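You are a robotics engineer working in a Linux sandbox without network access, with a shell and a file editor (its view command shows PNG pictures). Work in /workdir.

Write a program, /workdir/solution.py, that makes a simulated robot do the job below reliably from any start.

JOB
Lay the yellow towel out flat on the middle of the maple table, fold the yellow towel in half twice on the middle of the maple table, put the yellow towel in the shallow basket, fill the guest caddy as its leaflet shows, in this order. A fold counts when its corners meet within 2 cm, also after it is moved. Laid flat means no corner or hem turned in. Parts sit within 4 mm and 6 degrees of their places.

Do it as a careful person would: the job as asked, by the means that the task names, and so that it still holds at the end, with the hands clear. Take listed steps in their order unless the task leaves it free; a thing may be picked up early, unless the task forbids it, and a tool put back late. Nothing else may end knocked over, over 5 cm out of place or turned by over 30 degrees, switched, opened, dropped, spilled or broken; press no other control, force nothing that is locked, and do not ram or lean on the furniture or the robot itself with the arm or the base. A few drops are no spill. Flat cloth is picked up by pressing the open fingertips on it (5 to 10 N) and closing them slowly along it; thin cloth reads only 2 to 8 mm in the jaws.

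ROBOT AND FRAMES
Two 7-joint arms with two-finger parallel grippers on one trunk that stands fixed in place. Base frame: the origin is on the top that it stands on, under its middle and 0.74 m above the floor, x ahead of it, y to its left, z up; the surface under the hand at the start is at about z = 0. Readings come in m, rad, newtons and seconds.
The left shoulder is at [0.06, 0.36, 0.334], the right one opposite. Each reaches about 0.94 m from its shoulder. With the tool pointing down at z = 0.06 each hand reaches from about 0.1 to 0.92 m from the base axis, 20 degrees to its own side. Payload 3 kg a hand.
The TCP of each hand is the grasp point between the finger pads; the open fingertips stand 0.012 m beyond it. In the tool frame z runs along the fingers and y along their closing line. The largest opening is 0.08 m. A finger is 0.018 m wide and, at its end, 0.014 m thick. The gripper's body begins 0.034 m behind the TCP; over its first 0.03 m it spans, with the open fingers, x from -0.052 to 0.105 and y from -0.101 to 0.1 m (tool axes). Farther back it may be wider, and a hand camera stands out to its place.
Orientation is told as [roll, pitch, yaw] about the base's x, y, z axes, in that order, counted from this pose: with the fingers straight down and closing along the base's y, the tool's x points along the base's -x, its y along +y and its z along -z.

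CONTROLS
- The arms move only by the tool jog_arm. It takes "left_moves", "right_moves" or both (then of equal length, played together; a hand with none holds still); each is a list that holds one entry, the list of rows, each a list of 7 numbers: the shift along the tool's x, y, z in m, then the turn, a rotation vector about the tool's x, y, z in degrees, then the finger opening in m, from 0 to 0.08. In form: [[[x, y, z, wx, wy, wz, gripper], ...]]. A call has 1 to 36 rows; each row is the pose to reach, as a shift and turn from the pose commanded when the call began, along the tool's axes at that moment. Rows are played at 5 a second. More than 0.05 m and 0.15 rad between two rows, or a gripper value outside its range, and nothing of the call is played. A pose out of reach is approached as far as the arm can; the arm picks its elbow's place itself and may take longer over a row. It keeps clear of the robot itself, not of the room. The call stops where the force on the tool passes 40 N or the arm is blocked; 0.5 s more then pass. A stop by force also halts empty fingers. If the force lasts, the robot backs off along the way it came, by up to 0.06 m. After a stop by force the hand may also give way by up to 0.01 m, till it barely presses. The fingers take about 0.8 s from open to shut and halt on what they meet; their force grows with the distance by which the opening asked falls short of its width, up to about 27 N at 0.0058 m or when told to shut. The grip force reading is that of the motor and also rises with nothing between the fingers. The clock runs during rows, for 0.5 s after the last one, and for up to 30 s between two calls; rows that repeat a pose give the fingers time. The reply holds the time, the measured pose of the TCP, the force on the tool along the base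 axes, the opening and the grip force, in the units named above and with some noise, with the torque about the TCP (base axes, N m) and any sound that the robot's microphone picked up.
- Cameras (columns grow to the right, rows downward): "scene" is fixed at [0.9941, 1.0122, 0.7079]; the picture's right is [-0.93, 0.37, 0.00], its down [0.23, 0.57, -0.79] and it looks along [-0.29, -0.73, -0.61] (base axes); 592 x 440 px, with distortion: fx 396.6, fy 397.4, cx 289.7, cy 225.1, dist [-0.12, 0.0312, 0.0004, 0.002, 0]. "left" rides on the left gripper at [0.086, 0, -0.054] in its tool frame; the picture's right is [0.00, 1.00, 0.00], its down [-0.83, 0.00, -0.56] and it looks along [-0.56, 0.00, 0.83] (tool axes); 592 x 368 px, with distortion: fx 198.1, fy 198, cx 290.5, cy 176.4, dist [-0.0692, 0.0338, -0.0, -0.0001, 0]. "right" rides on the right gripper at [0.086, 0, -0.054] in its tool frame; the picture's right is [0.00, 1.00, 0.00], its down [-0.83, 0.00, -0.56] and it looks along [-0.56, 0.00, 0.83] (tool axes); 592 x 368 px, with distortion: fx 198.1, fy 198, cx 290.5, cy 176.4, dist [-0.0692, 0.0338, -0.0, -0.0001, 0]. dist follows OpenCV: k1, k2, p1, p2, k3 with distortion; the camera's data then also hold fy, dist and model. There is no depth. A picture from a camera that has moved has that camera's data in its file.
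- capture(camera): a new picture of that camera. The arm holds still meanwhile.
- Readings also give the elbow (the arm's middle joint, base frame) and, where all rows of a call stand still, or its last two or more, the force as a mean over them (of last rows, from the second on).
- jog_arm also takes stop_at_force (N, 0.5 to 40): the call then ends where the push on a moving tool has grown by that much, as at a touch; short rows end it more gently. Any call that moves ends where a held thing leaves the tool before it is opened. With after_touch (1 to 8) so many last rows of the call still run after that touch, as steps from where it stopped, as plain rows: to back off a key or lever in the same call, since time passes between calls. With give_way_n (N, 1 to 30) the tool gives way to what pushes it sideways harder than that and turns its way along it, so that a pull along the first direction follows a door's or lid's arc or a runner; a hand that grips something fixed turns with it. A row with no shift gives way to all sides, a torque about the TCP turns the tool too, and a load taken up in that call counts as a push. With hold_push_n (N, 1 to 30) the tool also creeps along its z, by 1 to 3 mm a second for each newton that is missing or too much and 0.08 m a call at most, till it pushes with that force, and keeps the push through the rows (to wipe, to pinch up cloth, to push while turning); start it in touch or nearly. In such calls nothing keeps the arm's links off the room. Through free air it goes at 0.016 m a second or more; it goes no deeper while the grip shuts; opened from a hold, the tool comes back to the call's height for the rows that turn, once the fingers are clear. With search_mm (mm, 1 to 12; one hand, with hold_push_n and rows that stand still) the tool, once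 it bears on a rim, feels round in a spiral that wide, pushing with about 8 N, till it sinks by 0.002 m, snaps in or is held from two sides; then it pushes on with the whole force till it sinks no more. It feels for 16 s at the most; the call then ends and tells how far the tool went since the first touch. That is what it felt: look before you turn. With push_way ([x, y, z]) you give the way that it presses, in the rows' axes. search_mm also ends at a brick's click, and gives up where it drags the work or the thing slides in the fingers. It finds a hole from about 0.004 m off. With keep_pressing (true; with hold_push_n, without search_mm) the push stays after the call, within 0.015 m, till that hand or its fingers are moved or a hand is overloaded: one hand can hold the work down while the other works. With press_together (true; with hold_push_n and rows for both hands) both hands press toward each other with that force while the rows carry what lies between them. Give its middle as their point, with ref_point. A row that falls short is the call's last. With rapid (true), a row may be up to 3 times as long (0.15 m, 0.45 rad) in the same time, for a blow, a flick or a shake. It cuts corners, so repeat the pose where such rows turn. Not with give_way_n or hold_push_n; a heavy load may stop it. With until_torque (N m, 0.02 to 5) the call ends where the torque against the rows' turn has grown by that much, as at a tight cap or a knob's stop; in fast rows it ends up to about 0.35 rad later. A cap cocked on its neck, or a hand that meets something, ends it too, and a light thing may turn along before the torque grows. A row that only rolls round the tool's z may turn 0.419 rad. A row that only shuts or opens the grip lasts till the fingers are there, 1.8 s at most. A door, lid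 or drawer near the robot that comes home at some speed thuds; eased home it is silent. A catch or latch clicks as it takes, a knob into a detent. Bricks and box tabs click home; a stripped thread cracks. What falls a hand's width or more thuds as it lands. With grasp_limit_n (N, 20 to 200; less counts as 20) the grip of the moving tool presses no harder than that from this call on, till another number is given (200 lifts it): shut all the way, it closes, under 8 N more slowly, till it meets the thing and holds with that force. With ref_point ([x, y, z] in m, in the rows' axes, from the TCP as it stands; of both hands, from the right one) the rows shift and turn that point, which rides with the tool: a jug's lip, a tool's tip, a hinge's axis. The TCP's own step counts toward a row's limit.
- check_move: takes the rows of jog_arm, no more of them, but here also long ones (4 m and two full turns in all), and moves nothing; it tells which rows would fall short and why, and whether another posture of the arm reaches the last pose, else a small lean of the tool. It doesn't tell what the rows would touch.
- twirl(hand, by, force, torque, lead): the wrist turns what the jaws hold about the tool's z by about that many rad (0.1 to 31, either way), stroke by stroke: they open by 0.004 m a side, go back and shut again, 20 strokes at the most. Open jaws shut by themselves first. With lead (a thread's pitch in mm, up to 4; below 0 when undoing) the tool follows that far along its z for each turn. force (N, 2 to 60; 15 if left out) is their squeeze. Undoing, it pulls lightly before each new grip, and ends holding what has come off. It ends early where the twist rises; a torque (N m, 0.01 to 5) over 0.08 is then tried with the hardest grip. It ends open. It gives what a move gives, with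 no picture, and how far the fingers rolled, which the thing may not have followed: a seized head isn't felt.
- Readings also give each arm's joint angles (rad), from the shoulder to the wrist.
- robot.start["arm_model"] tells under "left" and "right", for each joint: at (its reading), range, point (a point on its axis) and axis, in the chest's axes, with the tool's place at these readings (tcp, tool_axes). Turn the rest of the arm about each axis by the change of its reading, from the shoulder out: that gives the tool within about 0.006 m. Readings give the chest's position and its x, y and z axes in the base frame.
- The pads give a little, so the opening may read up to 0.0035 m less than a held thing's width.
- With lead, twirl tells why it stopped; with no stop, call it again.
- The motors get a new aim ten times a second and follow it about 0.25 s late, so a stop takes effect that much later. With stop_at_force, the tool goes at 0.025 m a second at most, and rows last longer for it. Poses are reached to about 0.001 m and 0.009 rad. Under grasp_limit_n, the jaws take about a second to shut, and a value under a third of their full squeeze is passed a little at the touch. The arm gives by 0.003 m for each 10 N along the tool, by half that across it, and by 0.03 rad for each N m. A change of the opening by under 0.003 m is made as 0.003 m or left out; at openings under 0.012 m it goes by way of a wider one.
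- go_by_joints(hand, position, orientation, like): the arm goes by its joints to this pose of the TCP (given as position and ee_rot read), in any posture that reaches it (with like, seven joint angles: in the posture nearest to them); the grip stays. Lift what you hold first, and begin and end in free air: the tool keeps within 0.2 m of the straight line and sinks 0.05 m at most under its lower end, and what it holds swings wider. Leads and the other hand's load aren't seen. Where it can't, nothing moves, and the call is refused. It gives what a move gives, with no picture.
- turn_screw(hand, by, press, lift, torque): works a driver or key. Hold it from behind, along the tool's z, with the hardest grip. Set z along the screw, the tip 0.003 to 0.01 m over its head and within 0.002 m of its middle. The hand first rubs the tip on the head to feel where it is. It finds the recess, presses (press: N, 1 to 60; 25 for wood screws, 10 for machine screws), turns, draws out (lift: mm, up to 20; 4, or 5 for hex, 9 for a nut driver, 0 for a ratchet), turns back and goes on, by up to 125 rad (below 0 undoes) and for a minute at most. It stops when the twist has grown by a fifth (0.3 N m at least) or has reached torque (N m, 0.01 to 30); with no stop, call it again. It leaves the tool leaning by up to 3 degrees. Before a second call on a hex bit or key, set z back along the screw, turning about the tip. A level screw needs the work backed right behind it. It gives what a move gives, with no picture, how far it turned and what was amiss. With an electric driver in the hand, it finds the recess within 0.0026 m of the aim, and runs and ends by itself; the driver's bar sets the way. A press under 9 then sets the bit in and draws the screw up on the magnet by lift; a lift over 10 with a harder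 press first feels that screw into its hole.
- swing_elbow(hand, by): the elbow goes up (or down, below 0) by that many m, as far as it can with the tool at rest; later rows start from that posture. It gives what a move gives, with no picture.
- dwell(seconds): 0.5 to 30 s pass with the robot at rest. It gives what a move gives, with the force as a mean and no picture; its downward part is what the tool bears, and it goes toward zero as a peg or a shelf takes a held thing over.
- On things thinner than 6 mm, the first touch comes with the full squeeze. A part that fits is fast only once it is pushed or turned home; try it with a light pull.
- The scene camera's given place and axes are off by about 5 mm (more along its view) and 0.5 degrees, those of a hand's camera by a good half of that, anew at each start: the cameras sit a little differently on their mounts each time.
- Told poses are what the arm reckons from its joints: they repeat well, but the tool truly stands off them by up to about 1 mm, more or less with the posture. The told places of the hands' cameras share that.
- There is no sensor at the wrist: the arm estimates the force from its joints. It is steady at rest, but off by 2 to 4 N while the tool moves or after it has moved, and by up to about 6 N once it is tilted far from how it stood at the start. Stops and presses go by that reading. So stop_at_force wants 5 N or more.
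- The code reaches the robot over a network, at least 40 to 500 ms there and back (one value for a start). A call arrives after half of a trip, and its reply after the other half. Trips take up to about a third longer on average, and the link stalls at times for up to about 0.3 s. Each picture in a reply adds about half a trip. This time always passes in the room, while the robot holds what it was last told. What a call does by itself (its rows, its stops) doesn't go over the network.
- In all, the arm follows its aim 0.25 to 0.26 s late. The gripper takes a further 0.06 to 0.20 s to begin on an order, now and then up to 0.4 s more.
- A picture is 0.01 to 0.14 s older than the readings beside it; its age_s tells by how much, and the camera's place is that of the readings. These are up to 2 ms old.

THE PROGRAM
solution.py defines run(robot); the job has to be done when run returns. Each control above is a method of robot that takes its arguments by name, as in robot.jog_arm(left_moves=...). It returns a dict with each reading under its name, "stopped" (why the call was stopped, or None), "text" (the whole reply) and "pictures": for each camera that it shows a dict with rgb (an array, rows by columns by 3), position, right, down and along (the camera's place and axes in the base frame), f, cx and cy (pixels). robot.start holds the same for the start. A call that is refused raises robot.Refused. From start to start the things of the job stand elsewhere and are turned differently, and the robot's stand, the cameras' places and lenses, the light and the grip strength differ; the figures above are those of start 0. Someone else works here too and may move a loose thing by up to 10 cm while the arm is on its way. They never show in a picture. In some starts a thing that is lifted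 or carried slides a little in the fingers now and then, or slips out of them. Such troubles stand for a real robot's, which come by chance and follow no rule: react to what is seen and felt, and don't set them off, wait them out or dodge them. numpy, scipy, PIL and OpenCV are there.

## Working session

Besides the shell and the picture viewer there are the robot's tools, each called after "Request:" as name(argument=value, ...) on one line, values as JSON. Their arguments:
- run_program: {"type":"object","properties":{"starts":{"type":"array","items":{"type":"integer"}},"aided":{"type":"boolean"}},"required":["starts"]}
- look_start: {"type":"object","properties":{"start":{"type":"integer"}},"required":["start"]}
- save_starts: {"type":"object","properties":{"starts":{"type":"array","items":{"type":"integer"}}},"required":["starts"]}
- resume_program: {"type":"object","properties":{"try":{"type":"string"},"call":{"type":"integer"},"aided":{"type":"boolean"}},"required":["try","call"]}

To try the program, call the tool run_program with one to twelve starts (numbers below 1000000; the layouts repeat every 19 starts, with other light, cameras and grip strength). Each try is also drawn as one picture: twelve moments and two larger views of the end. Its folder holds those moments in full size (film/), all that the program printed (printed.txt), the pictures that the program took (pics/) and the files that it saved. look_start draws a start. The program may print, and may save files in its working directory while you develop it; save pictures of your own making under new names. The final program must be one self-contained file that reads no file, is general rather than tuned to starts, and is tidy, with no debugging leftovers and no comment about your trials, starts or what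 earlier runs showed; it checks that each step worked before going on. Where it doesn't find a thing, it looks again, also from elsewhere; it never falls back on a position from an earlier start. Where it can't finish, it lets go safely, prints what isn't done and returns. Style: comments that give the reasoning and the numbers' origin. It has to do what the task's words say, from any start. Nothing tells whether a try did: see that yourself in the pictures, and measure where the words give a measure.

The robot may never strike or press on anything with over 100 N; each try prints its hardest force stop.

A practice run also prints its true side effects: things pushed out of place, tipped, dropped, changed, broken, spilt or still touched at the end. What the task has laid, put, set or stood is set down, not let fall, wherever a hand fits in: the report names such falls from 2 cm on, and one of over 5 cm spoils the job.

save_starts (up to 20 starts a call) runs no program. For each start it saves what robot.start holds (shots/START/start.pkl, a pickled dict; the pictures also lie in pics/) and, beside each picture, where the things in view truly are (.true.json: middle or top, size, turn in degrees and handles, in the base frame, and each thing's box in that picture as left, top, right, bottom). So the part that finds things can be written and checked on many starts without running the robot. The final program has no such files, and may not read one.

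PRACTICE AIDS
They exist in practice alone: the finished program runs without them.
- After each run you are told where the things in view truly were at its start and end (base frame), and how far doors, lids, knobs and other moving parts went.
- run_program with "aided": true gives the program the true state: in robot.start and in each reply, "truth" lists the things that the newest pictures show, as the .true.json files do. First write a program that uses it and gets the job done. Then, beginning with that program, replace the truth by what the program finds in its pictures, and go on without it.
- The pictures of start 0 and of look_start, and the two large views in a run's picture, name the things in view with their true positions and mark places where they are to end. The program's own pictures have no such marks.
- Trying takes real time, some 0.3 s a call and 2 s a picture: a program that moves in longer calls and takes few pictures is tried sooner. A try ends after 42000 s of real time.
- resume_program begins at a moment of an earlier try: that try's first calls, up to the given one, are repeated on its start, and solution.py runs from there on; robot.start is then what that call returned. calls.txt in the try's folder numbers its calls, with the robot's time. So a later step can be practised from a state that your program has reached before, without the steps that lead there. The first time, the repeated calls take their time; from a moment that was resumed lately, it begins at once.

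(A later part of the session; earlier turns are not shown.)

```bash
cd /workdir; cat src/1_core.py; cat dev/dbg.py; ls dev | head -100; ls runs | tail -5; ls runs/078*
```

```text
"""Lay the towel flat, fold it twice, put it in the basket, fill the guest caddy.

Lengths are in m and angles in degrees, in the base frame: x points to the table's front
edge, y to the robot's left.  Sizes of things are known; every place comes from pictures.
"""
from collections import namedtuple
from contextlib import suppress
from itertools import product

import cv2
import numpy as np
from scipy import ndimage, optimize
from scipy.spatial.transform import Rotation

HANDS = LEFT, RIGHT = "left", "right"
UP = np.array([0.0, 0.0, 1.0])
TOOL_DOWN = np.diag([-1.0, 1.0, -1.0])  # the tool's axes at roll = pitch = yaw = 0
LENS = np.array([0.086, 0.0, -0.054])  # the hand camera in the tool frame
WIDE = 0.08  # the largest opening


class Trouble(Exception):
    """A step did not work; the caller looks again and retries."""


class Refusal(Trouble):
    """A move was turned down, and nothing has moved."""


# A picture that makes no sense may also end in an empty choice or a fit that fails.
MISHAPS = Trouble, ValueError, IndexError, cv2.error


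# ------------------------------------------------------------------------------ geometry

def unit(v):
    return np.asarray(v, float) / max(np.linalg.norm(v), 1e-9)


def way(angle):
    """The level unit vector with this bearing."""
    return np.array([np.cos(np.radians(angle)), np.sin(np.radians(angle))])


def bearing(v):
    return np.degrees(np.arctan2(v[1], v[0]))


def nearest(angle, to, period=360):
    """The equivalent of an angle that lies closest to another."""
    return (angle - to + period / 2) % period - period / 2 + to


def spin(angle):
    """Rotation in the plane; points given as rows go into a thing's frame by p @ spin."""
    return np.column_stack([way(angle), way(angle + 90)])


def about(axis, angle):
    return Rotation.from_euler(axis, angle, degrees=True).as_matrix()


def pointing(yaw, tilt=0.0, roll=0.0):
    """Tool axes: fingers down, swung by tilt towards the camera's side and by roll along
    the closing line, then turned about the vertical.  At yaw 0 the camera is on the
    robot's side."""
    return about("z", yaw) @ about("x", roll) @ about("y", tilt) @ TOOL_DOWN


def at(xy, z):
    """Points of the plane, raised to a height."""
    xy = np.asarray(xy, float)[..., :2]
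    return np.concatenate([xy, np.full(xy.shape[:-1] + (1,), float(z))], axis=-1)


def circle(count):
    return way(np.arange(count) * 360 / count).T


def beyond_box(points, half):
    """Signed distance of points from a box of these half sizes round the origin."""
    over = np.abs(points) - half
    return np.linalg.norm(np.maximum(over, 0), axis=-1) + np.minimum(over.max(axis=-1), 0)


class Box(namedtuple("Box", "middle angle half")):
    """A rectangle on the table; angle is the bearing of its first axis."""

    def place(self, local):
        return self.middle + np.asarray(local) @ spin(self.angle).T

    def corners(self):
        return self.place(np.array([[1, 1], [-1, 1], [-1, -1], [1, -1]]) * self.half)

    def outline(self):
        corners = self.corners()
        return np.linspace(corners, np.roll(corners, 1, axis=0), 16).reshape(-1, 2)

    def gap(self, points):
        return beyond_box((points - self.middle) @ spin(self.angle), self.half)


# ------------------------------------------------------------------------------ the robot

Pose = namedtuple("Pose", "point axes grip", defaults=(None, None))  # None keeps the last


class Arm:
    """One arm's kinematics, from the model that the robot tells."""

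    def __init__(self, model, chest):
        self.rest = np.array(model["at"])
        self.low, self.high = np.array(model["range"]).T
        self.points = np.array(model["point"]) + chest
        self.axes = np.array([unit(a) for a in model["axis"]])
        self.tcp = np.array(model["tcp"]) + chest
        self.tool = np.array(model["tool_axes"]).T
        self.shoulder = self.points[0]

    def forward(self, joints):
        turn, shift, points, axes = np.eye(3), np.zeros(3), [], []
        steps = Rotation.from_rotvec(self.axes * (joints - self.rest)[:, None]).as_matrix()
        for step, point, axis in zip(steps, self.points, self.axes):
            points.append(turn @ point + shift)
            axes.append(turn @ axis)
            shift = shift + turn @ (point - step @ point)
            turn = turn @ step
        return turn @ self.tcp + shift, turn @ self.tool, np.array(points), np.array(axes)

    def posture(self, point, axes):
        """Joints for a pose with the elbow on top (third joint at 0), or None."""
        aim = bearing(point - self.shoulder)
        twist = (bearing(axes[:, 1]) - 90 - aim) * np.sign(self.axes[6, 2])
        twist = np.radians(nearest(twist, np.degrees(self.low[6] + self.high[6]) / 2))
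        joints = np.array([np.radians(aim) * np.sign(self.axes[0, 2]), 0.3, 0, 1.9, 0, 1, twist])
        free = [0, 1, 3, 4, 5, 6]
        for _ in range(40):
            joints = np.clip(joints, self.low + 0.05, self.high - 0.05)
            tcp, tool, points, spindles = self.forward(joints)
            miss = np.r_[point - tcp, 0.3 * Rotation.from_matrix(axes @ tool.T).as_rotvec()]
            if np.linalg.norm(miss) < 5e-4:
                return joints
            rates = np.r_[np.cross(spindles, tcp - points).T, 0.3 * spindles.T][:, free]
            step = np.linalg.solve(rates.T @ rates + 1e-4 * np.eye(6), rates.T @ miss)
            joints[free] += np.clip(step, -0.4, 0.4)
        return None

    def stretch(self, point, axes):
        """Distance from shoulder to wrist; the straight arm has 0.719, the folded one 0.23.
        The wrist lies 0.207 behind the TCP and 0.088 off the tool's axis."""
        back = point - 0.207 * axes[:, 2] - self.shoulder
        along = back @ axes[:, 2]
        return np.hypot(along, np.linalg.norm(back - along * axes[:, 2]) - 0.088)

    def leaned(self, point, axes):
        """The axes, with the fingers swung away from the shoulder if the reach needs it."""
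        hinge = unit(np.cross(point - self.shoulder, UP))
        for angle in np.radians(np.arange(0, 46, 2)):
            swung = Rotation.from_rotvec(hinge * angle).as_matrix() @ axes
            if self.stretch(point, swung) < 0.69:
                break
        return swung


class Robot:
    """The controls, spoken to in poses of the base frame."""

    def __init__(self, link):
        self.link, self.now = link, link.start
        chest = np.array(self.now["chest position"])
        self.arm = {h: Arm(self.now["arm_model"][h], chest) for h in HANDS}
        self.grip = {h: self.width(h) if self.width(h) > 0.015 else 0.0 for h in HANDS}
        self.mount = {h: np.zeros(6) for h in HANDS}  # each camera's error on its mount

    def point(self, hand):
        return np.array(self.now[hand + "_position"])

    def axes(self, hand):
        return Rotation.from_euler("xyz", self.now[hand + "_ee_rot"]).as_matrix() @ TOOL_DOWN

    def yaw(self, hand):
        return nearest(bearing(self.axes(hand)[:, 1]) - 90, self.mid_yaw(hand, self.point(hand)))

    def width(self, hand):
        return self.now[hand + "_grip_width"]

    def reach(self, hand, point, yaw, grip=None, roll=0.0):
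        """A pose that points down as steeply as the reach allows."""
        point = np.array(point, float)
        return Pose(point, self.arm[hand].leaned(point, pointing(yaw, 0, roll)), grip)

    def look(self, hand):
        reply = self.link.capture(camera=hand)
        return Picture(reply["pictures"][hand], self.mount[hand])

    def call(self, control, **arguments):
        try:
            self.now = getattr(self.link, control)(**arguments)
        except self.link.Refused as refusal:
            raise Refusal(f"{control} was refused: {refusal}") from None
        return self.now["stopped"]

    def play(self, paths, **options):
        """Plays poses row by row and returns why the call stopped, if it did.  A call
        without options is meant to arrive, so there a stop is trouble."""
        for first in range(0, len(next(iter(paths.values()))), 36):
            part = {h: path[first:first + 36] for h, path in paths.items()}
            rows = {}
            for hand, poses in part.items():
                origin, back = self.point(hand), self.axes(hand).T
                rows[hand + "_moves"] = [[np.r_[
                    back @ (p.point - origin),
                    Rotation.from_matrix(back @ p.axes).as_rotvec(degrees=True),
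                    np.clip(p.grip, 0, WIDE)].tolist() for p in poses]]
                self.grip[hand] = poses[-1].grip
            stopped = self.call("jog_arm", **rows, **options)
            short = max(np.linalg.norm(self.point(h) - p[-1].point) for h, p in part.items())
            if not options and (stopped or short > 0.015):
                note('SHORT',stopped,*[np.r_[self.point(h),p[-1].point] for h,p in part.items()],*[np.array(self.now[h+'_joint angles']) for h in part])  #DBG
                raise Trouble(stopped or f"a hand fell {short * 1000:.0f} mm short")
            if stopped:
                return stopped
        return None

    def move(self, ways, step=0.045, rest=0, **options):
        """Takes the hands through their waypoints together, by at most step and 0.14 rad
        a row (0.4 rad when only rolling), and then stands still for rest rows."""
        paths = {h: [Pose(self.point(h), self.axes(h), self.grip[h])] for h in ways}
        for goals in zip(*ways.values()):
            legs, count = {}, 1
            for hand, goal in zip(ways, goals):
                old = paths[hand][-1]
                new = Pose(*(o if g is None else np.asarray(g, float) for o, g in zip(old, goal)))
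                turn = Rotation.from_matrix(old.axes.T @ new.axes).as_rotvec()
                shift = np.linalg.norm(new.point - old.point)
                rolls = shift < 1e-6 and np.linalg.norm(turn[:2]) < 1e-6
                count = max(count, shift / step, np.linalg.norm(turn) / (0.4 if rolls else 0.14))
                legs[hand] = old, new, turn
            for t in np.linspace(0, 1, int(np.ceil(count)) + 1)[1:]:
                for hand, (old, new, turn) in legs.items():
                    paths[hand].append(Pose(old.point + t * (new.point - old.point),
                                            old.axes @ Rotation.from_rotvec(t * turn).as_matrix(),
                                            old.grip + t * (new.grip - old.grip)))
        return self.play({h: p[1:] + p[-1:] * rest for h, p in paths.items()}, **options)

    def go(self, hand, *poses, **options):
        return self.move({hand: poses}, **options)

    def by_joints(self, hand, pose):
        """Goes to a pose in the posture with the elbow on top."""
        joints = self.arm[hand].posture(pose.point, pose.axes)
        if joints is None:
            raise Refusal(f"the {hand} hand cannot reach {np.round(pose.point, 2)}")
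        angles = Rotation.from_matrix(pose.axes @ TOOL_DOWN).as_euler("xyz")
        stopped = self.call("go_by_joints", hand=hand, position=pose.point.tolist(),
                            orientation=angles.tolist(), like=joints.tolist())
        if stopped:
            raise Trouble(stopped)

    def travel(self, goals):
        """A move through free air.  Rows turn the short way round, so a long turn of the
        wrist starts with a plain roll.  They also let the elbow wander, so an arm whose
        elbow has sunk goes by its joints, well above the table."""
        for hand, goal in goals.items():
            now, then = self.now[hand + "_joint angles"], self.arm[hand].posture(goal.point, goal.axes)
            if then is None:  # the rows may still get there, with the elbow to one side
                continue
            roll = np.degrees(then[6] - now[6]) * (1 if hand == RIGHT else -1)
            if abs(now[2]) > 0.7 and self.point(hand)[2] > 0.2:
                with suppress(Refusal):  # where it finds no way, the rows may
                    self.by_joints(hand, goal._replace(point=at(goal.point, max(goal.point[2], 0.22))))
                    continue
            if abs(roll) > 75:
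                self.go(hand, *(Pose(None, self.axes(hand) @ about("z", roll * k)) for k in (0.4, 0.8)))
        self.move({hand: [goal] for hand, goal in goals.items()})

    def mid_yaw(self, hand, xy):
        """The middle of the wrist's range of 328 degrees: 45 inwards of the arm's bearing."""
        return bearing(xy[:2] - self.arm[hand].shoulder[:2]) + (45 if hand == RIGHT else -45)

    def yaws(self, hand, xy):
        return 10 * (round(self.mid_yaw(hand, xy) / 10) + np.arange(-14, 15))


def overhead(xy, height, yaw=0.0, tilt=15.0, grip=WIDE):
    """The pose that puts a hand's camera at this place."""
    axes = pointing(yaw, tilt)
    return Pose(at(xy, height) - axes @ LENS, axes, grip)



# ---- debugging helpers (development builds only)
import time as _time
_T0=_time.time()
np.set_printoptions(precision=3, suppress=True, linewidth=200)
def _f(a):
    if isinstance(a,float): return '%.4g'%a
    if isinstance(a,np.ndarray): return str(a.round(1 if np.abs(a).max()>2 else 3).tolist()).replace(' ','')
    return str(a)
_LOG=[]
def note(*a):
    with open('log.txt','a') as f: f.write(' '.join(map(_f,a))+'\n')
def say(*a):
    note(*a); print(*map(_f,a),flush=True)
_N={'shampoo':'mini shampoo','body wash':'mini body wash','lotion':'mini lotion','candle':'votive candle','dish':'round guest dish','soap':'round guest soap','cup':'guest cup'}
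def things(robot,cam='scene'):
    if 'truth' not in robot.link.start: return {}
    t=robot.link.capture(camera=cam)['truth']; t=t['things'] if isinstance(t,dict) else t
    return {x['name']:x for x in t}
def truth(robot,part,tag):
    for h in HANDS:
        if robot.point(h)[2]<0.2:
            t=things(robot,h).get(_N[part.name])
            if t: note('  T',tag,'t=%.0f'%robot.now['time'],(np.array(t['centre'])-robot.point(h))*1000,t['centre'],t['foot_top_z'],t['tilt'])
def true_y(link):
    t=link.start['truth']; t=t['things'] if isinstance(t,dict) else t
    return [x for x in t if x['name']=='middle of the maple table'][0]['top'][1]
def report(robot,tag,outline=None):
    t=None
    if 'truth' in robot.link.start: t=things(robot,'scene').get('yellow towel') or things(robot,LEFT).get('yellow towel')
    extra=''
    if outline is not None:
        b,fl=fit_cloth(outline); extra='a%.2f %.0fx%.0f@%.0f,%.0f,%.0f f%.0f'%(share_open(outline),*(b.half*2000),*(b.middle*1000),b.angle,fl*1000)
    note(tag,'t=%.0f/%.0f'%(robot.now['time'],_time.time()-_T0),extra,*( [str((np.array(t['own_corners'])*1000).round().astype(int).tolist()).replace(' ',''),t['lies_open'],_gap(t)] if t else []))
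def _gap(t):
    C=np.array(t['own_corners'])*1000; c=C[:,:2]; d=np.linalg.norm(c[:,None]-c,axis=-1)
    if d.max()<90:
        return 'GAP4 %.0f'%d.max()
    pairs=min(((0,1),(2,3)),((0,3),(1,2)),key=lambda p:max(d[p[0]],d[p[1]]))
    if max(d[p] for p in pairs)<70:
        return 'GAP2 '+' '.join(str((C[max(p,key=lambda i:C[i,2])]-C[min(p,key=lambda i:C[i,2])])[:2].round().astype(int).tolist()).replace(' ','') for p in pairs)
    return ''
Robot.force=lambda self,hand: np.array(self.now[hand+"_contact_force"])
class _TimeUp(Exception): pass
_call=Robot.call
def _capped(self,control,**k):
    if self.now['time']>_CAP: raise _TimeUp
    return _call(self,control,**k)
Robot.call=_capped; _CAP=1150; _run=run
def run(link):
    try: _run(link)
    except _TimeUp: say('TIME UP')

def stack(towel,tag,lead):
    robot=towel.robot
    if 'truth' not in robot.link.start: return note('S',tag,robot.width(LEFT)*1e3)
    t=things(robot,'scene').get('yellow towel') or things(robot,LEFT).get('yellow towel')
    if not t: return
    C=np.array(t['own_corners'])*1000
    if tag=='start' and getattr(towel,'order',None) is None:
        o=np.argsort(C[:,2]); t_,h=o[3],o[2]
        if (t_-h)%2==0: h=o[1]
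        towel.order=[(h+2)%4,(t_+2)%4,h,t_]
    C=C[towel.order]; m=C[1:3,:2].mean(0); v=-way(lead); u=way(lead+90); u=u*np.sign(u@way(towel.ends)); I=lambda a:' '.join('%3d'%round(x) for x in a)
    p=(robot.point(LEFT) if tag=='pat  ' else (robot.point(LEFT)+robot.point(RIGHT))/2)*1000; towel.gap=np.linalg.norm(C[:,None,:2]-C[:,:2],axis=-1).max()
    note('S %s out %s | along %s | z %s | gap %.0f | in %s tcp %.1f w %.1f %.1f open %.2f t=%.0f'%(tag,I((C[:,:2]-m)@v),I((C[:,:2]-m)@u),I(C[:,2]),towel.gap,I([(m-p[:2])@u,(m-p[:2])@v]),p[2],robot.width(LEFT)*1e3,robot.width(RIGHT)*1e3,t['lies_open'],robot.now['time']))
E.pkl
M.pkl
base0.py
cl0.py
col.py
d1.py
dbg.py
e1.py
e10.py
e11.py
e12.py
e13.py
e14.py
e15.py
e16.py
e17.py
e18.py
e19.py
e2.py
e20.py
e21.py
e22.py
e23.py
e24.py
e25.py
e26.py
e27.py
e3.py
e4.py
e5.py
e6.py
e7.py
e8.py
e9.py
fit0.py
fit1.py
kin0.py
lay2.py
layouts.py
m_back.py
m_c.py
m_caddy.py
m_f2_head.txt
m_fold.py
m_jam.py
m_nocaddy.py
m_room.py
m_s.py
m_s_head.txt
m_spread.py
m_stow.py
m_stow_head.txt
m_stroke.py
m_tip.py
m_x.py
mk_stow.py
mock.py
mont.py
ortho.py
ortho2.py
queue_405.txt
queue_412.txt
src_047
src_057
src_058
src_059
src_067
src_070
src_071
src_072
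src_073
src_074
src_075
src_076
src_077
src_078
stow_table.txt
stowed.pkl
sv.py
t1.py
t10.py
t11.py
t12.py
t13.py
t14.py
t15.py
t16.py
t2.py
t20.py
t21.py
t22.py
t23.py
t24.py
t25.py
t26.py
t27.py
t28.py
t29.py
t3.py
t30.py
078_start2007
078_start2008
078_start2009
078_start2010
078_start2011
runs/078_start2000:
calls.txt
film
film.png
log.txt
pics
printed.txt
solution.py

runs/078_start2001:
calls.txt
film
film.png
log.txt
pics
printed.txt
solution.py

runs/078_start2002:
calls.txt
film
film.png
log.txt
pics
printed.txt
solution.py

runs/078_start2003:
calls.txt
film
film.png
log.txt
pics
printed.txt
solution.py

runs/078_start2004:
calls.txt
film
film.png
log.txt
pics
printed.txt
solution.py

runs/078_start2005:
calls.txt
film
film.png
log.txt
pics
printed.txt
solution.py

runs/078_start2006:
calls.txt
film
film.png
log.txt
pics
printed.txt
solution.py

runs/078_start2007:
calls.txt
film
film.png
log.txt
pics
printed.txt
solution.py

runs/078_start2008:
calls.txt
film
film.png
log.txt
pics
printed.txt
solution.py

runs/078_start2009:
calls.txt
film
film.png
log.txt
pics
printed.txt
solution.py

runs/078_start2010:
calls.txt
film
film.png
log.txt
pics
printed.txt
solution.py

runs/078_start2011:
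calls.txt
film
film.png
log.txt
pics
printed.txt
solution.py
```

```bash
cd /workdir; cat dev/stow_table.txt | head -80; for s in 2000 2001 2002 2003 2004 2005 2006 2007 2008 2009 2010 2011; do echo == $s; grep -E "^check|^smooth|Trouble" runs/078_start$s/log.txt | cut -c1-170; done
```

```text
_TABLE={613.9: ('399', [0.591, 0.149], 90.3, [0.505, 0.477], 19.0, 58, 0.172, 0.744), 1715.3: ('400', [0.587, 0.234], 88.5, [0.498, 0.52], -7.0, 56, 0.2718, 0.74), 346.2: ('402', [0.59, 0.15], 90.9, [0.519, 0.529], 11.0, 58, 0.1662, 0.742), 1131.5: ('403', [0.594, 0.184], 90.09, [0.516, 0.572], -12.0, 58, 0.2224, 0.744), 1042.3: ('404', [0.589, 0.241], 90.15, [0.49, 0.578], 5.0, 58, 0.3197, 0.742), 340.4: ('405', [0.587, 0.046], 91.05, [0.527, 0.384], 19.0, 56, 0.07268, 0.742), 2084.9: ('406', [0.589, 0.178], 88.42, [0.468, 0.432], 2.0, 55, 0.1705, 0.742), 723.9: ('408', [0.592, 0.244], 90.33, [0.523, 0.563], -2.0, 58, 0.323, 0.744), 1219.2: ('408', [0.592, 0.244], 89.74, [0.523, 0.564], -2.0, 57, 0.323, 0.744), 363.4: ('412', [0.596, 0.153], 89.98, [0.548, 0.415], -3.0, 57, 0.174, 0.748), 295.5: ('414', [0.59, -0.15], 89.35, [0.499, 0.166], -9.0, -58, -0.1244, 0.742), 310.2: ('415', [0.583, 0.244], 89.61, [0.513, 0.554], -23.0, 57, 0.2719, 0.738)}
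== 2000
check 1 [6.2,13.8] 13.2 [0.596,0.32] 89.84 ledge False
check 2 [-0.6,6.1] 5.723 [0.621,0.281] 89.82 ledge 1
check 4 [0.2,5.1] 10.68 [0.646,0.245] 92.77 ledge 8
check 4 [-0.028,0.413] 10.47 [0.646,0.245] 92.99 ledge 8
smooth [4.4,-15.5] 11.95 [3.8,-11.2] ledge 16
smooth [3.4,-1.2] 12.03 [5.1,-16.6] ledge 17
== 2001
check 1 [4.0,10.6] 10.53 [0.596,0.1] 89.94 ledge False
check 2 [-1.5,4.2] 5.733 [0.622,0.085] 90.22 ledge 1
check 4 [-2.0,4.6] 9.833 [0.646,0.047] 92.01 ledge 7
check 4 [0.209,-0.149] 10.21 [0.646,0.047] 92.1 ledge 7
smooth [5.7,4.0] 13.38 [4.4,-3.3] ledge 15
== 2002
check 1 [-5.7,3.4] 9.795 [0.587,0.273] 89.54 ledge False
check 2 [0.4,5.2] 4.82 [0.618,0.213] 89.99 ledge 0
check 4 [-0.7,5.6] 12.14 [0.644,0.177] 89.75 ledge 9
check 4 [-0.103,0.185] 11.81 [0.645,0.177] 90 ledge 10
smooth [3.1,0.8] 13.33 [3.5,7.3] ledge 15
Trouble: the lotion does not sit in its place. 
Trouble: the lotion did not go down into its seat. 
Trouble: the lotion did not go down into its seat. 
Trouble: the lotion did not go down into its seat. 
Trouble: the lotion did not go down into its seat. 
Trouble: the lotion did not go down into its seat. 
== 2003
check 1 [6.7,10.5] 9.916 [0.59,0.196] 89.94 ledge False
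check 2 [0.1,4.0] 5.935 [0.617,0.179] 89.23 ledge 1
check 4 [-1.4,4.0] 8.482 [0.642,0.142] 88.59 ledge 5
check 4 [-0.354,-0.304] 8.658 [0.642,0.142] 88.52 ledge 6
smooth [5.6,-0.8] 12.88 [5.2,-1.4] ledge 20
Trouble: the towel's corners no longer meet. 
smooth [5.7,-0.3] 13.92 [4.8,-3.1] ledge 20
Trouble: the towel's corners no longer meet. 
Trouble: the towel's corners no longer meet. 
Trouble: stopped in row 6 (right hand): the held thing left the tool; the commanded pose is now the measured one. 
check 1 [7.2,10.1] 10.51 [0.557,0.194] 90.45 ledge False
check 2 [1.1,3.3] 6.06 [0.617,0.173] 89.8 ledge 2
check 4 [12.6,46.5] 52.91 [0.663,0.125] 89.69 ledge 51
Trouble: the towel's corners do not meet. 
check 4 [11.9,46.8] 53.47 [0.663,0.124] 89.56 ledge 51
Trouble: the towel's corners do not meet. 
Trouble: the towel's corners do not meet. 
Trouble: stopped in row 3 (right hand): the held thing left the tool; the commanded pose is now the measured one. 
Trouble: a pinch came up empty. 
== 2004
Trouble: stopped in row 6 (left hand): the held thing left the tool; the commanded pose is now the measured one. 
Trouble: a pinch came up empty. 
Trouble: a pinch came up empty. 
Trouble: a pinch came up empty. 
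Trouble: a pinch came up empty. 
check 1 [-3.9,4.6] 9.295 [0.581,0.314] 90.34 ledge False
check 2 [-0.2,6.2] 4.25 [0.615,0.276] 89.69 ledge 0
Trouble: a layer of the towel was left behind. 
check 2 [-6.1,3.1] 5.67 [0.618,0.279] 89.39 ledge 1
Trouble: a layer of the towel was left behind. 
check 2 [-4.7,2.1] 8.366 [0.618,0.278] 89.8 ledge 1
check 4 [0.1,10.6] 12.98 [0.633,0.236] 85.08 ledge 19
Trouble: the towel's corners do not meet. 
check 4 [-0.4,10.3] 12.84 [0.632,0.237] 84.89 ledge 20
Trouble: the towel's corners do not meet. 
Trouble: the towel's corners do not meet. 
Trouble: stopped in row 3 (right hand): the held thing left the tool; the commanded pose is now the measured one. 
Trouble: a pinch came up empty. 
== 2005
Trouble: the basket is not to be seen. 
Trouble: the basket is not to be seen. 
Trouble: the basket is not to be seen. 
Trouble: the basket is not to be seen. 
== 2006
check 1 [-0.9,5.7] 9.28 [0.586,0.292] 90.42 ledge False
check 2 [0.0,3.5] 7.614 [0.616,0.272] 88.99 ledge 2
check 4 [-0.1,6.8] 9.898 [0.64,0.238] 89.96 ledge 15
check 4 [0.404,-0.079] 11.38 [0.64,0.238] 90.26 ledge 14
smooth [9.6,-12.2] 29.93 [6.7,31.7] ledge 16
Trouble: stopped in row 4 (right hand): the held thing left the tool; the commanded pose is now the measured one. 
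Trouble: the soap did not go down into its seat. 
== 2007
check 1 [4.3,12.3] 12.37 [0.594,0.19] 89.9 ledge False
check 2 [-2.0,5.1] 6.265 [0.625,0.173] 89.71 ledge 0
check 4 [-5.8,4.8] 8.671 [0.649,0.135] 88.06 ledge 7
check 4 [-0.486,0.285] 8.376 [0.648,0.135] 88.29 ledge 7
smooth [8.2,-3.3] 11.13 [1.3,-12.6] ledge 17
== 2008
check 1 [-0.8,6.8] 10.66 [0.589,0.211] 89.74 ledge False
check 2 [-0.4,4.2] 6.56 [0.623,0.181] 89.53 ledge 2
check 4 [2.2,6.1] 10.79 [0.651,0.144] 90.56 ledge 8
check 4 [-0.09,-0.136] 10.36 [0.651,0.144] 90.67 ledge 9
Trouble: the basket is not to be seen. 
Trouble: the basket is not to be seen. 
Trouble: the basket is not to be seen. 
Trouble: the basket is not to be seen. 
Trouble: the basket is not to be seen. 
Trouble: the basket is not to be seen. 
Trouble: a hand fell 94 mm short. 
Trouble: the basket is not to be seen. 
Trouble: a hand fell 90 mm short. 
== 2009
check 1 [3.9,7.1] 7.762 [0.588,0.307] 90.23 ledge False
check 2 [-0.7,2.2] 5.571 [0.624,0.26] 89.19 ledge 0
check 4 [-0.7,5.3] 11.36 [0.647,0.228] 91.34 ledge 12
check 4 [0.027,0.609] 11.49 [0.647,0.228] 91.63 ledge 13
smooth [6.7,-8.4] 10.98 [-0.9,12.5] ledge 16
== 2010
check 1 [6.8,14.1] 11.95 [0.596,-0.094] 89.51 ledge False
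check 2 [-2.8,6.2] 6.564 [0.629,-0.116] 91.74 ledge 1
check 4 [-0.1,3.9] 8.601 [0.653,-0.149] 92.32 ledge 5
check 4 [0.164,0.216] 8.299 [0.654,-0.149] 92.54 ledge 4
smooth [3.4,-7.8] 10.84 [4.1,-13.9] ledge 17
== 2011
check 1 [1.0,8.7] 11.41 [0.592,0.308] 89.78 ledge False
check 2 [-1.2,4.7] 5.524 [0.622,0.277] 89.85 ledge 1
check 4 [0.6,6.4] 10.65 [0.645,0.244] 91.93 ledge 10
check 4 [-0.043,0.624] 10.79 [0.645,0.244] 92.2 ledge 9
smooth [3.7,3.0] 12.94 [-0.092,-1.512] ledge 16
Trouble: stopped in row 4 (right hand): the held thing left the tool; the commanded pose is now the measured one. 
```

```bash
cd /workdir; grep -h "basket merit" runs/07[5-8]*/log.txt | awk '{print $3}' | sort -n | head -40 | tr '\n' ' '; echo; grep -E "room|basket|slide" runs/078_start2003/log.txt | head -20; ls runs | grep -E "^07[3-8]" | tr '\n' ' '
```

```text
0.79 0.82 0.82 0.83 0.83 0.83 0.83 0.84 0.84 0.85 0.85 0.85 0.86 0.86 0.86 0.87 0.87 0.87 0.87 0.88 0.88 0.88 0.88 0.88 0.89 0.89 0.89 0.91 0.91 0.94 0.94 0.94 0.94 0.94 0.95 0.95 0.96 0.96 0.96 0.96 
basket merit 1.51 [0.493,0.411] 10
room 0.1765 0.738 (array([0.493, 0.411]), 10.0) (array([ 0.442, -0.184]), 82.0) (array([ 0.652, -0.196]), -105.0) [0.19,0.632] [0.486,0.912]
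basket merit 1.45 [0.491,0.41] 10
basket now (array([0.491, 0.41 ]), 10.0) (array([0.281, 0.457]), -90.0) 18
slide grip 0.0112 [0.0,-1.9,0.9]
basket merit 1.58 [0.272,0.466] 90
basket now (array([0.272, 0.466]), np.float64(90.0)) (array([0.281, 0.457]), -90.0) 43.3
basket merit 1.64 [0.273,0.465] 90
basket now (array([0.273, 0.465]), np.float64(90.0)) (array([0.47 , 0.357]), np.float64(65.0)) 399.7
slide grip 0.0112 [5.0,1.0,2.6]
basket merit 1.60 [0.462,0.356] 65
basket now (array([0.462, 0.355]), np.float64(65.0)) (array([0.47 , 0.357]), np.float64(65.0)) 420.8
basket merit 1.09 [0.464,0.355] 65
basket now (array([0.464, 0.355]), np.float64(65.0)) (array([0.491, 0.41 ]), np.float64(10.0)) 457.7
slide grip 0.0112 [-0.6,0.1,2.8]
basket merit 1.57 [0.483,0.407] 12
basket now (array([0.483, 0.407]), np.float64(12.0)) (array([0.491, 0.41 ]), np.float64(10.0)) 481.7
basket merit 1.51 [0.484,0.407] 12
basket merit 1.51 [0.484,0.409] 12
basket merit 1.53 [0.484,0.409] 12
073_start1001 073_start1002 073_start1003 073_start1005 073_start1006 073_start1007 073_start1008 073_start1009 073_start1011 073_start1012 073_start1013 073_start1018 074_start1102 074_start1103 074_start1104 074_start1105 074_start1106 074_start1107 074_start1108 074_start1109 074_start1111 074_start1113 074_start1117 074_start1118 075_start1200 075_start1201 075_start1202 075_start1203 075_start1204 075_start1205 075_start1206 075_start1207 075_start1209 075_start1212 075_start1214 075_start1216 076_start1300 076_start1301 076_start1302 076_start1303 076_start1304 076_start1305 076_start1306 076_start1307 076_start1308 076_start1309 076_start1311 076_start1312 077_start1400 077_start1401 077_start1402 077_start1403 077_start1404 077_start1405 077_start1406 077_start1407 077_start1408 077_start1409 077_start1410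 077_start1411 078_start2000 078_start2001 078_start2002 078_start2003 078_start2004 078_start2005 078_start2006 078_start2007 078_start2008 078_start2009 078_start2010 078_start2011 
```

```bash
cd /workdir; for r in runs/07[4-7]_start*; do echo "== $r $(grep -E '^S (start|open|pat)' $r/log.txt | sed -E 's/\| along.*\| gap/gap/; s/\| in.*//' | tr '\n' ';' | cut -c1-260) $(grep -E '^END' $r/log.txt | grep -o 'GAP4.*')"; done
```

```text
== runs/074_start1102 S start out  -8   0   0 -12 gap 18 ;S open  out  -4   0   0 -13 gap 15 ;S pat   out  -4   0   0 -15 gap 16 ;S pat   out  -4   0   0 -14 gap 15 ; GAP4 15
== runs/074_start1103 S start out -13  -4   4 -16 gap 22 ;S open  out  -4  -1   1 -17 gap 22 ;S pat   out  -4  -1   1 -17 gap 22 ;S pat   out  -4  -1   1 -17 gap 22 ; GAP4 22
== runs/074_start1104  
== runs/074_start1105 S start out -11  -1   1 -10 gap 15 ;S open  out  -3   0   0 -16 gap 20 ;S pat   out  -4   0   0 -16 gap 20 ;S pat   out  -3   0   0 -16 gap 20 ; GAP4 20
== runs/074_start1106 S start out -15  -3   3 -14 gap 20 ;S open  out -11  -1   1 -16 gap 19 ;S pat   out -10  -1   1 -17 gap 20 ;S pat   out -10  -1   1 -18 gap 21 ;S pat   out -11  -1   1 -18 gap 21 ;S pat   out -11  -1   1 -18 gap 21 ; GAP4 21
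== runs/074_start1107  
== runs/074_start1108  
== runs/074_start1109 S start out -12   0   0 -10 gap 17 ;S open  out  -4   0   0 -17 gap 20 ;S pat   out  -4   0   0 -18 gap 22 ;S pat   out  -4   0   0 -18 gap 22 ;S pat   out  -4   0   0 -18 gap 22 ;S pat   out  -4   0   0 -18 gap 22 ; GAP4 22
== runs/074_start1111 S start out -18  -1   1   0 gap 20 ;S open  out -17   0   0  -3 gap 18 ;S pat   out -19   0   0  -5 gap 20 ;S pat   out -18   0   0  -5 gap 18 ; GAP4 18
== runs/074_start1113 S start out -11  -1   1 -13 gap 18 ;S open  out -15  -1   1 -16 gap 19 ;S pat   out -14  -1   1 -15 gap 18 ; GAP4 18
== runs/074_start1117 S start out -14   0   0  -6 gap 15 ;S open  out -14   0   0 -13 gap 16 ;S pat   out -14  -1   1 -14 gap 17 ; GAP4 17
== runs/074_start1118 S start out -17   0   0 -10 gap 19 ;S open  out -25  -1   1 -15 gap 28 ; GAP4 26
== runs/075_start1200  
== runs/075_start1201  
== runs/075_start1202 S start out -22  -4   4 -14 gap 27 ;S open  out -23  -1   1 -17 gap 27 ; GAP4 26
== runs/075_start1203  
== runs/075_start1204 S start out -19  -2   2 -16 gap 30 ;S open  out -19   0   0 -16 gap 32 ; GAP4 31
== runs/075_start1205  
== runs/075_start1206 S start out  -7  -8   8 -12 gap 33 ;S open  out  -1  -3   3 -19 gap 44 ;S pat   out  -1  -4   4 -19 gap 43 ; GAP4 43
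== runs/075_start1207 S start out  -7  -6   6 -12 gap 28 ;S open  out  -3  -3   3 -16 gap 26 ;S pat   out  -2  -3   3 -16 gap 27 ; GAP4 27
== runs/075_start1209 S start out -13  -7   7  -7 gap 19 ;S open  out -12  -8   8  -6 gap 20 ;S pat   out -12  -8   8  -8 gap 20 ;S pat   out -12  -8   8  -8 gap 20 ; GAP4 20
== runs/075_start1212  
== runs/075_start1214  
== runs/075_start1216  
== runs/076_start1300  
== runs/076_start1301 S start out -13   0   0  -7 gap 14 ;S open  out -14   0   0 -16 gap 19 ;S pat   out -14   0   0 -16 gap 19 ;S pat   out -14   0   0 -16 gap 19 ;S pat   out -13   0   0 -16 gap 19 ;S pat   out -14   0   0 -15 gap 20 ; GAP4 20
== runs/076_start1302 S start out -10  -4   4  -1 gap 14 ;S open  out   2  -1   1 -14 gap 22 ;S pat   out   2  -1   1 -15 gap 22 ;S pat   out   2  -1   1 -15 gap 22 ;S pat   out   1  -1   1 -15 gap 22 ;S pat   out   1  -1   1 -15 gap 22 ; GAP4 22
== runs/076_start1303 S start out -16  -1   1   0 gap 19 ;S open  out -20   0   0  -2 gap 21 ;S pat   out -20   0   0  -2 gap 21 ;S pat   out -20   0   0  -2 gap 21 ;S pat   out -19   0   0  -1 gap 21 ;S pat   out -19   0   0  -2 gap 21 ; GAP4 21
== runs/076_start1304 S start out -13  -3   3  -4 gap 16 ;S open  out -12   0   0 -14 gap 15 ;S pat   out -12   0   0 -14 gap 15 ;S pat   out -12   0   0 -13 gap 14 ;S pat   out -12   0   0 -14 gap 16 ;S pat   out -12   0   0 -14 gap 16 ; GAP4 16
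== runs/076_start1305  
== runs/076_start1306 S start out -12   0   0 -13 gap 18 ;S open  out  -4   0   0 -17 gap 19 ;S pat   out  -4   0   0 -17 gap 19 ;S pat   out  -4   0   0 -16 gap 19 ;S pat   out  -4   0   0 -16 gap 20 ;S pat   out  -5   0   0 -16 gap 20 ; GAP4 20
== runs/076_start1307 S start out -15  -3   3  -1 gap 18 ;S open  out  58   0   0   4 gap 69 ;S pat   out  59   0   0   4 gap 69 ;S pat   out  55  -1   1   5 gap 67 ;S pat   out  43  -1   1   5 gap 60 ;S pat   out  41   0   0   5 gap 58 ; GAP4 58
== runs/076_start1308 S start out -14  -3   3 -15 gap 22 ;S open  out  -9  -1   1 -18 gap 21 ;S pat   out  -9  -1   1 -19 gap 21 ;S pat   out  -8  -1   1 -17 gap 20 ;S pat   out -10  -1   1 -18 gap 22 ;S pat   out  -9  -1   1 -18 gap 22 ; GAP4 22
== runs/076_start1309 S start out -11  -1   1 -11 gap 17 ;S open  out  -7  -1   1 -15 gap 18 ;S pat   out  -7  -1   1 -15 gap 18 ;S pat   out  -7  -1   1 -15 gap 19 ;S pat   out  -7  -1   1 -14 gap 18 ;S pat   out  -7  -1   1 -14 gap 18 ; GAP4 18
== runs/076_start1311 S start out  -8  -2   2  -3 gap 12 ;S open  out -16   0   0 -14 gap 18 ;S pat   out -16  -1   1 -14 gap 18 ;S pat   out -17  -1   1 -14 gap 18 ;S pat   out -16  -1   1 -14 gap 19 ;S pat   out -16   0   0 -14 gap 18 ; GAP4 18
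== runs/076_start1312 S start out -16   0   0  -2 gap 17 ;S open  out -22   1  -1 -13 gap 23 ;S pat   out -22   1  -1 -13 gap 23 ;S pat   out -23   0   0 -13 gap 23 ;S pat   out -22   0   0 -12 gap 23 ;S pat   out -22   0   0 -13 gap 23 ; GAP4 23
== runs/077_start1400  
== runs/077_start1401  
== runs/077_start1402  
== runs/077_start1403 S start out -12   0   0 -11 gap 18 ;S open  out -21  -1   1 -14 gap 23 ;S open  out -24  -1   1 -14 gap 28 ; GAP4 28
== runs/077_start1404 S start out -16  -2   2 -12 gap 21 ;S open  out -10  -1   1 -15 gap 20 ;S open  out  -6   0   0 -16 gap 22 ; GAP4 22
== runs/077_start1405 S start out -10  -1   1 -13 gap 18 ;S open  out  -4   0   0 -16 gap 19 ;S open  out  -8   0   0 -15 gap 18 ; GAP4 18
== runs/077_start1406 S start out -15  -1   1  -1 gap 16 ;S open  out -22  -1   1  -5 gap 22 ;S open  out -24   0   0 -11 gap 25 ; GAP4 25
== runs/077_start1407 S start out -12  -1   1 -13 gap 18 ;S open  out -11   0   0 -14 gap 19 ;S open  out  -5   0   0 -15 gap 18 ; GAP4 18
== runs/077_start1408 S start out -11  -3   3 -14 gap 21 ;S open  out  -6  -1   1 -15 gap 18 ;S open  out  -4   0   0 -15 gap 17 ; GAP4 17
== runs/077_start1409 S start out -16   0   0 -15 gap 20 ;S open  out -21   0   0 -16 gap 23 ;S open  out -22  -1   1 -15 gap 24 ; GAP4 24
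== runs/077_start1410 S start out -10   0   0  -9 gap 16 ;S open  out  -5   1  -1 -11 gap 18 ;S open  out  -5   0   0 -15 gap 21 ; GAP4 21
== runs/077_start1411 S start out -16  -3   3  -1 gap 20 ;S open  out  -8   0   0 -10 gap 11 ;S open  out  -5   0   0 -16 gap 18 ; GAP4 18
```

```bash
cd /workdir; grep -n "ahead" dev/src_074/5_towel.py dev/src_076/5_towel.py dev/src_077/5_towel.py | head -30; for r in runs/07[3-7]_start*; do grep -qE '^S start' $r/log.txt && echo "$r $(grep -E '^check 4' $r/log.txt | tail -2 | head -1 | awk '{print $3, $NF}') | $(grep -E '^S (start|pinch|hang|down|open)' $r/log.txt | head -5 | sed -E 's/\| along.*//; s/^S //; s/ out//' | tr -s ' ' | tr '\n' ';')"; done
```

```text
dev/src_074/5_towel.py:67:    def pinch(self, poses, kind, ahead=(0, 0)):
dev/src_074/5_towel.py:68:        """Presses the open fingertips on the cloth and closes them along it.  If a way ahead
dev/src_074/5_towel.py:78:            backs = [at(ahead, 0) * min(opening - grip, max(opening - 0.02, 0)) / 2 for grip in grips]
dev/src_074/5_towel.py:88:    def unpinch(self, hands, kind, ahead=(0, 0)):
dev/src_074/5_towel.py:89:        """Opening under pressure, with the same way ahead, undoes a pinch."""
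dev/src_074/5_towel.py:94:            rows[hand] = [Pose(point, axes, 0.0)] * 4 + [Pose(point + at(ahead, 0) * (g - shut) / 2, axes, g) for g in grips]
dev/src_074/5_towel.py:314:            # A whole hem spans 0.31.  With less, a flap may fall ahead and must not pass the edge.
dev/src_076/5_towel.py:68:    def pinch(self, poses, kind, ahead=(0, 0)):
dev/src_076/5_towel.py:69:        """Presses the open fingertips on the cloth and closes them along it.  If a way ahead
dev/src_076/5_towel.py:79:            backs = [at(ahead, 0) * min(opening - grip, max(opening - 0.02, 0)) / 2 for grip in grips]
dev/src_076/5_towel.py:89:    def unpinch(self, hands, kind, ahead=(0, 0)):
dev/src_076/5_towel.py:90:        """Opening under pressure, with the same way ahead, undoes a pinch."""
dev/src_076/5_towel.py:95:            rows[hand] = [Pose(point, axes, 0.0)] * 4 + [Pose(point + at(ahead, 0) * (g - shut) / 2, axes, g) for g in grips]
dev/src_076/5_towel.py:318:            # A whole hem spans 0.31.  With less, a flap may fall ahead and must not pass the edge.
dev/src_077/5_towel.py:68:    def pinch(self, poses, kind, ahead=(0, 0)):
dev/src_077/5_towel.py:69:        """Presses the open fingertips on the cloth and closes them along it.  If a way ahead
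dev/src_077/5_towel.py:79:            backs = [at(ahead, 0) * min(opening - grip, max(opening - 0.02, 0)) / 2 for grip in grips]
dev/src_077/5_towel.py:89:    def unpinch(self, hands, kind, ahead=(0, 0)):
dev/src_077/5_towel.py:90:        """Opening under pressure, with the same way ahead, undoes a pinch."""
dev/src_077/5_towel.py:95:            rows[hand] = [Pose(point, axes, 0.0)] * 4 + [Pose(point + at(ahead, 0) * (g - shut) / 2, axes, g) for g in grips]
dev/src_077/5_towel.py:320:            # A whole hem spans 0.31.  With less, a flap may fall ahead and must not pass the edge.
runs/073_start1001 [-0.8,2.4] 88.82 | start -16 -4 4 1 ;pinch -17 -3 3 -2 ;hang -10 -3 3 11 ;down -18 0 0 -5 ;open -19 0 0 -3 ;
runs/073_start1002 [-0.2,4.1] 90.75 | start -16 -2 2 -6 ;pinch -13 -2 2 -12 ;hang -18 -3 3 15 ;down -18 0 0 -16 ;open -18 0 0 -14 ;
runs/073_start1003 [2.5,4.5] 89.99 | start -12 -3 3 1 ;pinch -9 -2 2 -3 ;hang -13 -2 2 14 ;down -7 -2 2 -1 ;open -8 -2 2 0 ;
runs/073_start1005 [2.4,5.9] 89.7 | start -12 -2 2 -6 ;pinch -9 -1 1 -11 ;hang -12 -6 6 15 ;down -5 1 -1 -15 ;open -5 0 0 -13 ;
runs/073_start1006 [2.6,5.6] 89.39 | start -18 -2 2 -3 ;pinch -17 -1 1 -11 ;hang -16 -3 3 11 ;down -8 -2 2 -16 ;open -7 -1 1 -11 ;
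runs/073_start1007 [0.2,2.4] 90.06 | start -16 0 0 1 ;pinch -16 0 0 -7 ;hang -12 -5 5 26 ;down 1 2 -2 -10 ;open 0 2 -2 -9 ;
runs/073_start1008 [-0.4,3.0] 89.96 | start -13 -3 3 -2 ;pinch -11 -2 2 -11 ;hang -29 -4 4 21 ;down -56 -1 1 -12 ;open -56 -1 1 -11 ;
runs/073_start1009 [2.9,5.0] 89.13 | start -20 -1 1 -5 ;pinch -20 0 0 -11 ;hang -10 -4 4 33 ;down -22 0 0 -15 ;open -21 0 0 -12 ;
runs/073_start1011 [-1.6,3.6] 90.84 | start -12 -8 8 7 ;pinch -12 -7 7 3 ;hang -11 -4 4 28 ;down 21 -6 6 3 ;open 21 -5 5 5 ;
runs/073_start1012 [-0.4,4.1] 89.86 | start -14 -4 4 -2 ;pinch -12 -3 3 -10 ;hang -19 -3 3 20 ;down -2 -1 1 -16 ;open -2 -2 2 -14 ;
runs/073_start1013 [-0.6,2.7] 88.72 | start -13 -3 3 -1 ;pinch -9 -1 1 -14 ;hang -10 -4 4 12 ;down -7 0 0 -19 ;open -7 -1 1 -14 ;
runs/073_start1018 [1.1,2.4] 87.4 | start -28 0 0 -2 ;pinch -26 -1 1 -5 ;hang -14 -3 3 8 ;down -25 0 0 -14 ;open -25 0 0 -12 ;
runs/074_start1102 [-0.5,5.1] 10 | start -8 0 0 -12 ;pinch -7 0 0 -14 ;hang -23 -3 3 10 ;down -2 0 0 -17 ;open -4 0 0 -13 ;
runs/074_start1103 [-2.7,5.5] 14 | start -13 -4 4 -16 ;pinch -12 -3 3 -13 ;hang -21 -6 6 18 ;down -4 -1 1 -19 ;open -4 -1 1 -17 ;
runs/074_start1105 [1.1,4.1] 7 | start -11 -1 1 -10 ;pinch -10 0 0 -12 ;hang -17 -2 2 13 ;down -3 0 0 -19 ;open -3 0 0 -16 ;
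runs/074_start1106 [-1.4,8.0] 14 | start -15 -3 3 -14 ;pinch -15 -3 3 -16 ;hang -14 -3 3 22 ;down -11 -1 1 -17 ;open -11 -1 1 -16 ;
runs/074_start1109 [0.3,4.0] 10 | start -12 0 0 -10 ;pinch -12 0 0 -11 ;hang -12 -3 3 14 ;down -5 0 0 -19 ;open -4 0 0 -17 ;
runs/074_start1111 [-0.5,4.0] 1 | start -18 -1 1 0 ;pinch -17 -1 1 -2 ;hang -20 -3 3 5 ;down -19 1 -1 -9 ;open -17 0 0 -3 ;
runs/074_start1113 [-0.1,3.9] 11 | start -11 -1 1 -13 ;pinch -12 0 0 -12 ;hang -21 -4 4 24 ;down -16 -1 1 -17 ;open -15 -1 1 -16 ;
runs/074_start1117 [2.8,4.0] 4 | start -14 0 0 -6 ;pinch -11 0 0 -10 ;hang -9 -3 3 16 ;down -15 -1 1 -14 ;open -14 0 0 -13 ;
runs/074_start1118 [-0.9,5.1] 9 | start -17 0 0 -10 ;pinch -18 0 0 -10 ;hang -9 -3 3 18 ;down -25 -1 1 -17 ;open -25 -1 1 -15 ;
runs/075_start1202 [3.3,4.5] 12 | start -22 -4 4 -14 ;pinch -22 -3 3 -16 ;hang -10 -8 8 17 ;down -22 0 0 -19 ;open -23 -1 1 -17 ;
runs/075_start1204 [6.0,8.4] 14 | start -19 -2 2 -16 ;pinch -17 -1 1 -14 ;hang -15 -9 9 14 ;down -20 0 0 -19 ;open -19 0 0 -16 ;
runs/075_start1206 [0.469,0.802] 14 | start -7 -8 8 -12 ;pinch -4 -7 7 -13 ;hang -8 -3 3 10 ;down 0 -3 3 -20 ;open -1 -3 3 -19 ;
runs/075_start1207 [-4.4,5.5] 14 | start -7 -6 6 -12 ;pinch -5 -5 5 -9 ;hang -5 -5 5 17 ;down -2 -2 2 -17 ;open -3 -3 3 -16 ;
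runs/075_start1209 [0.1,2.9] 12 | start -13 -7 7 -7 ;pinch -12 -6 6 -11 ;hang -22 -8 8 17 ;down -12 -8 8 -8 ;open -12 -8 8 -6 ;
runs/076_start1301 [-2.3,4.9] 4 | start -13 0 0 -7 ;pinch -10 0 0 -11 ;hang -34 -3 3 10 ;down -14 0 0 -16 ;open -14 0 0 -16 ;
runs/076_start1302 [1.8,6.6] 4 | start -10 -4 4 -1 ;pinch -9 -3 3 -9 ;hang -8 -3 3 9 ;down 2 -1 1 -18 ;open 2 -1 1 -14 ;
runs/076_start1303 [-0.1,2.3] 1 | start -16 -1 1 0 ;pinch -16 -1 1 -1 ;hang -21 -4 4 17 ;down -20 0 0 -2 ;open -20 0 0 -2 ;
runs/076_start1304 [-2.7,5.3] 4 | start -13 -3 3 -4 ;pinch -10 -2 2 -6 ;hang -32 -3 3 11 ;down -13 0 0 -15 ;open -12 0 0 -14 ;
runs/076_start1306 [0.6,2.9] 9 | start -12 0 0 -13 ;pinch -13 1 -1 -11 ;hang -24 -2 2 15 ;down -3 0 0 -19 ;open -4 0 0 -17 ;
runs/076_start1307 [5.1,4.8] 2 | start -15 -3 3 -1 ;pinch -12 -2 2 -6 ;hang 1 -2 2 15 ;down 59 0 0 3 ;open 58 0 0 4 ;
runs/076_start1308 [-1.1,6.6] 15 | start -14 -3 3 -15 ;pinch -15 -3 3 -18 ;hang -13 -3 3 15 ;down -9 -1 1 -20 ;open -9 -1 1 -18 ;
runs/076_start1309 [-1.1,4.3] 9 | start -11 -1 1 -11 ;pinch -11 0 0 -12 ;hang -14 -6 6 22 ;down -7 -1 1 -19 ;open -7 -1 1 -15 ;
runs/076_start1311 [-3.6,5.3] 5 | start -8 -2 2 -3 ;pinch -7 -2 2 -9 ;hang -15 -3 3 26 ;down -17 0 0 -16 ;open -16 0 0 -14 ;
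runs/076_start1312 [-1.9,2.7] 1 | start -16 0 0 -2 ;pinch -17 0 0 -4 ;hang -29 -4 4 15 ;down -24 0 0 -12 ;open -22 1 -1 -13 ;
runs/077_start1403 [2.0,6.7] 11 | start -12 0 0 -11 ;pinch -13 0 0 -14 ;down -22 -1 1 -14 ;open -21 -1 1 -14 ;pinch -22 -1 1 -15 ;
runs/077_start1404 [-1.5,7.3] 11 | start -16 -2 2 -12 ;pinch -17 -2 2 -15 ;down -10 -1 1 -16 ;open -10 -1 1 -15 ;pinch -10 -1 1 -17 ;
runs/077_start1405 [0.6,4.5] 11 | start -10 -1 1 -13 ;pinch -10 0 0 -13 ;down -4 0 0 -18 ;open -4 0 0 -16 ;pinch -4 0 0 -18 ;
runs/077_start1406 [2.9,4.8] 2 | start -15 -1 1 -1 ;pinch -17 -1 1 -5 ;down -23 0 0 -3 ;open -22 -1 1 -5 ;pinch -22 0 0 -7 ;
runs/077_start1407 [-0.111,1.996] 9 | start -12 -1 1 -13 ;pinch -12 0 0 -10 ;down -11 0 0 -15 ;open -11 0 0 -14 ;pinch -10 1 -1 -16 ;
runs/077_start1408 [1.3,8.0] 15 | start -11 -3 3 -14 ;pinch -11 -3 3 -13 ;down -6 0 0 -16 ;open -6 -1 1 -15 ;pinch -5 -1 1 -15 ;
runs/077_start1409 [-0.1,6.3] 11 | start -16 0 0 -15 ;pinch -16 -1 1 -17 ;down -21 0 0 -18 ;open -21 0 0 -16 ;pinch -22 0 0 -16 ;
runs/077_start1410 [-0.3,4.2] 6 | start -10 0 0 -9 ;pinch -10 1 -1 -12 ;down -5 1 -1 -13 ;open -5 1 -1 -11 ;pinch -5 2 -2 -9 ;
runs/077_start1411 [-3.0,4.8] 4 | start -16 -3 3 -1 ;pinch -13 -3 3 -3 ;down -7 0 0 -8 ;open -8 0 0 -10 ;pinch -8 0 0 -13 ;
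```

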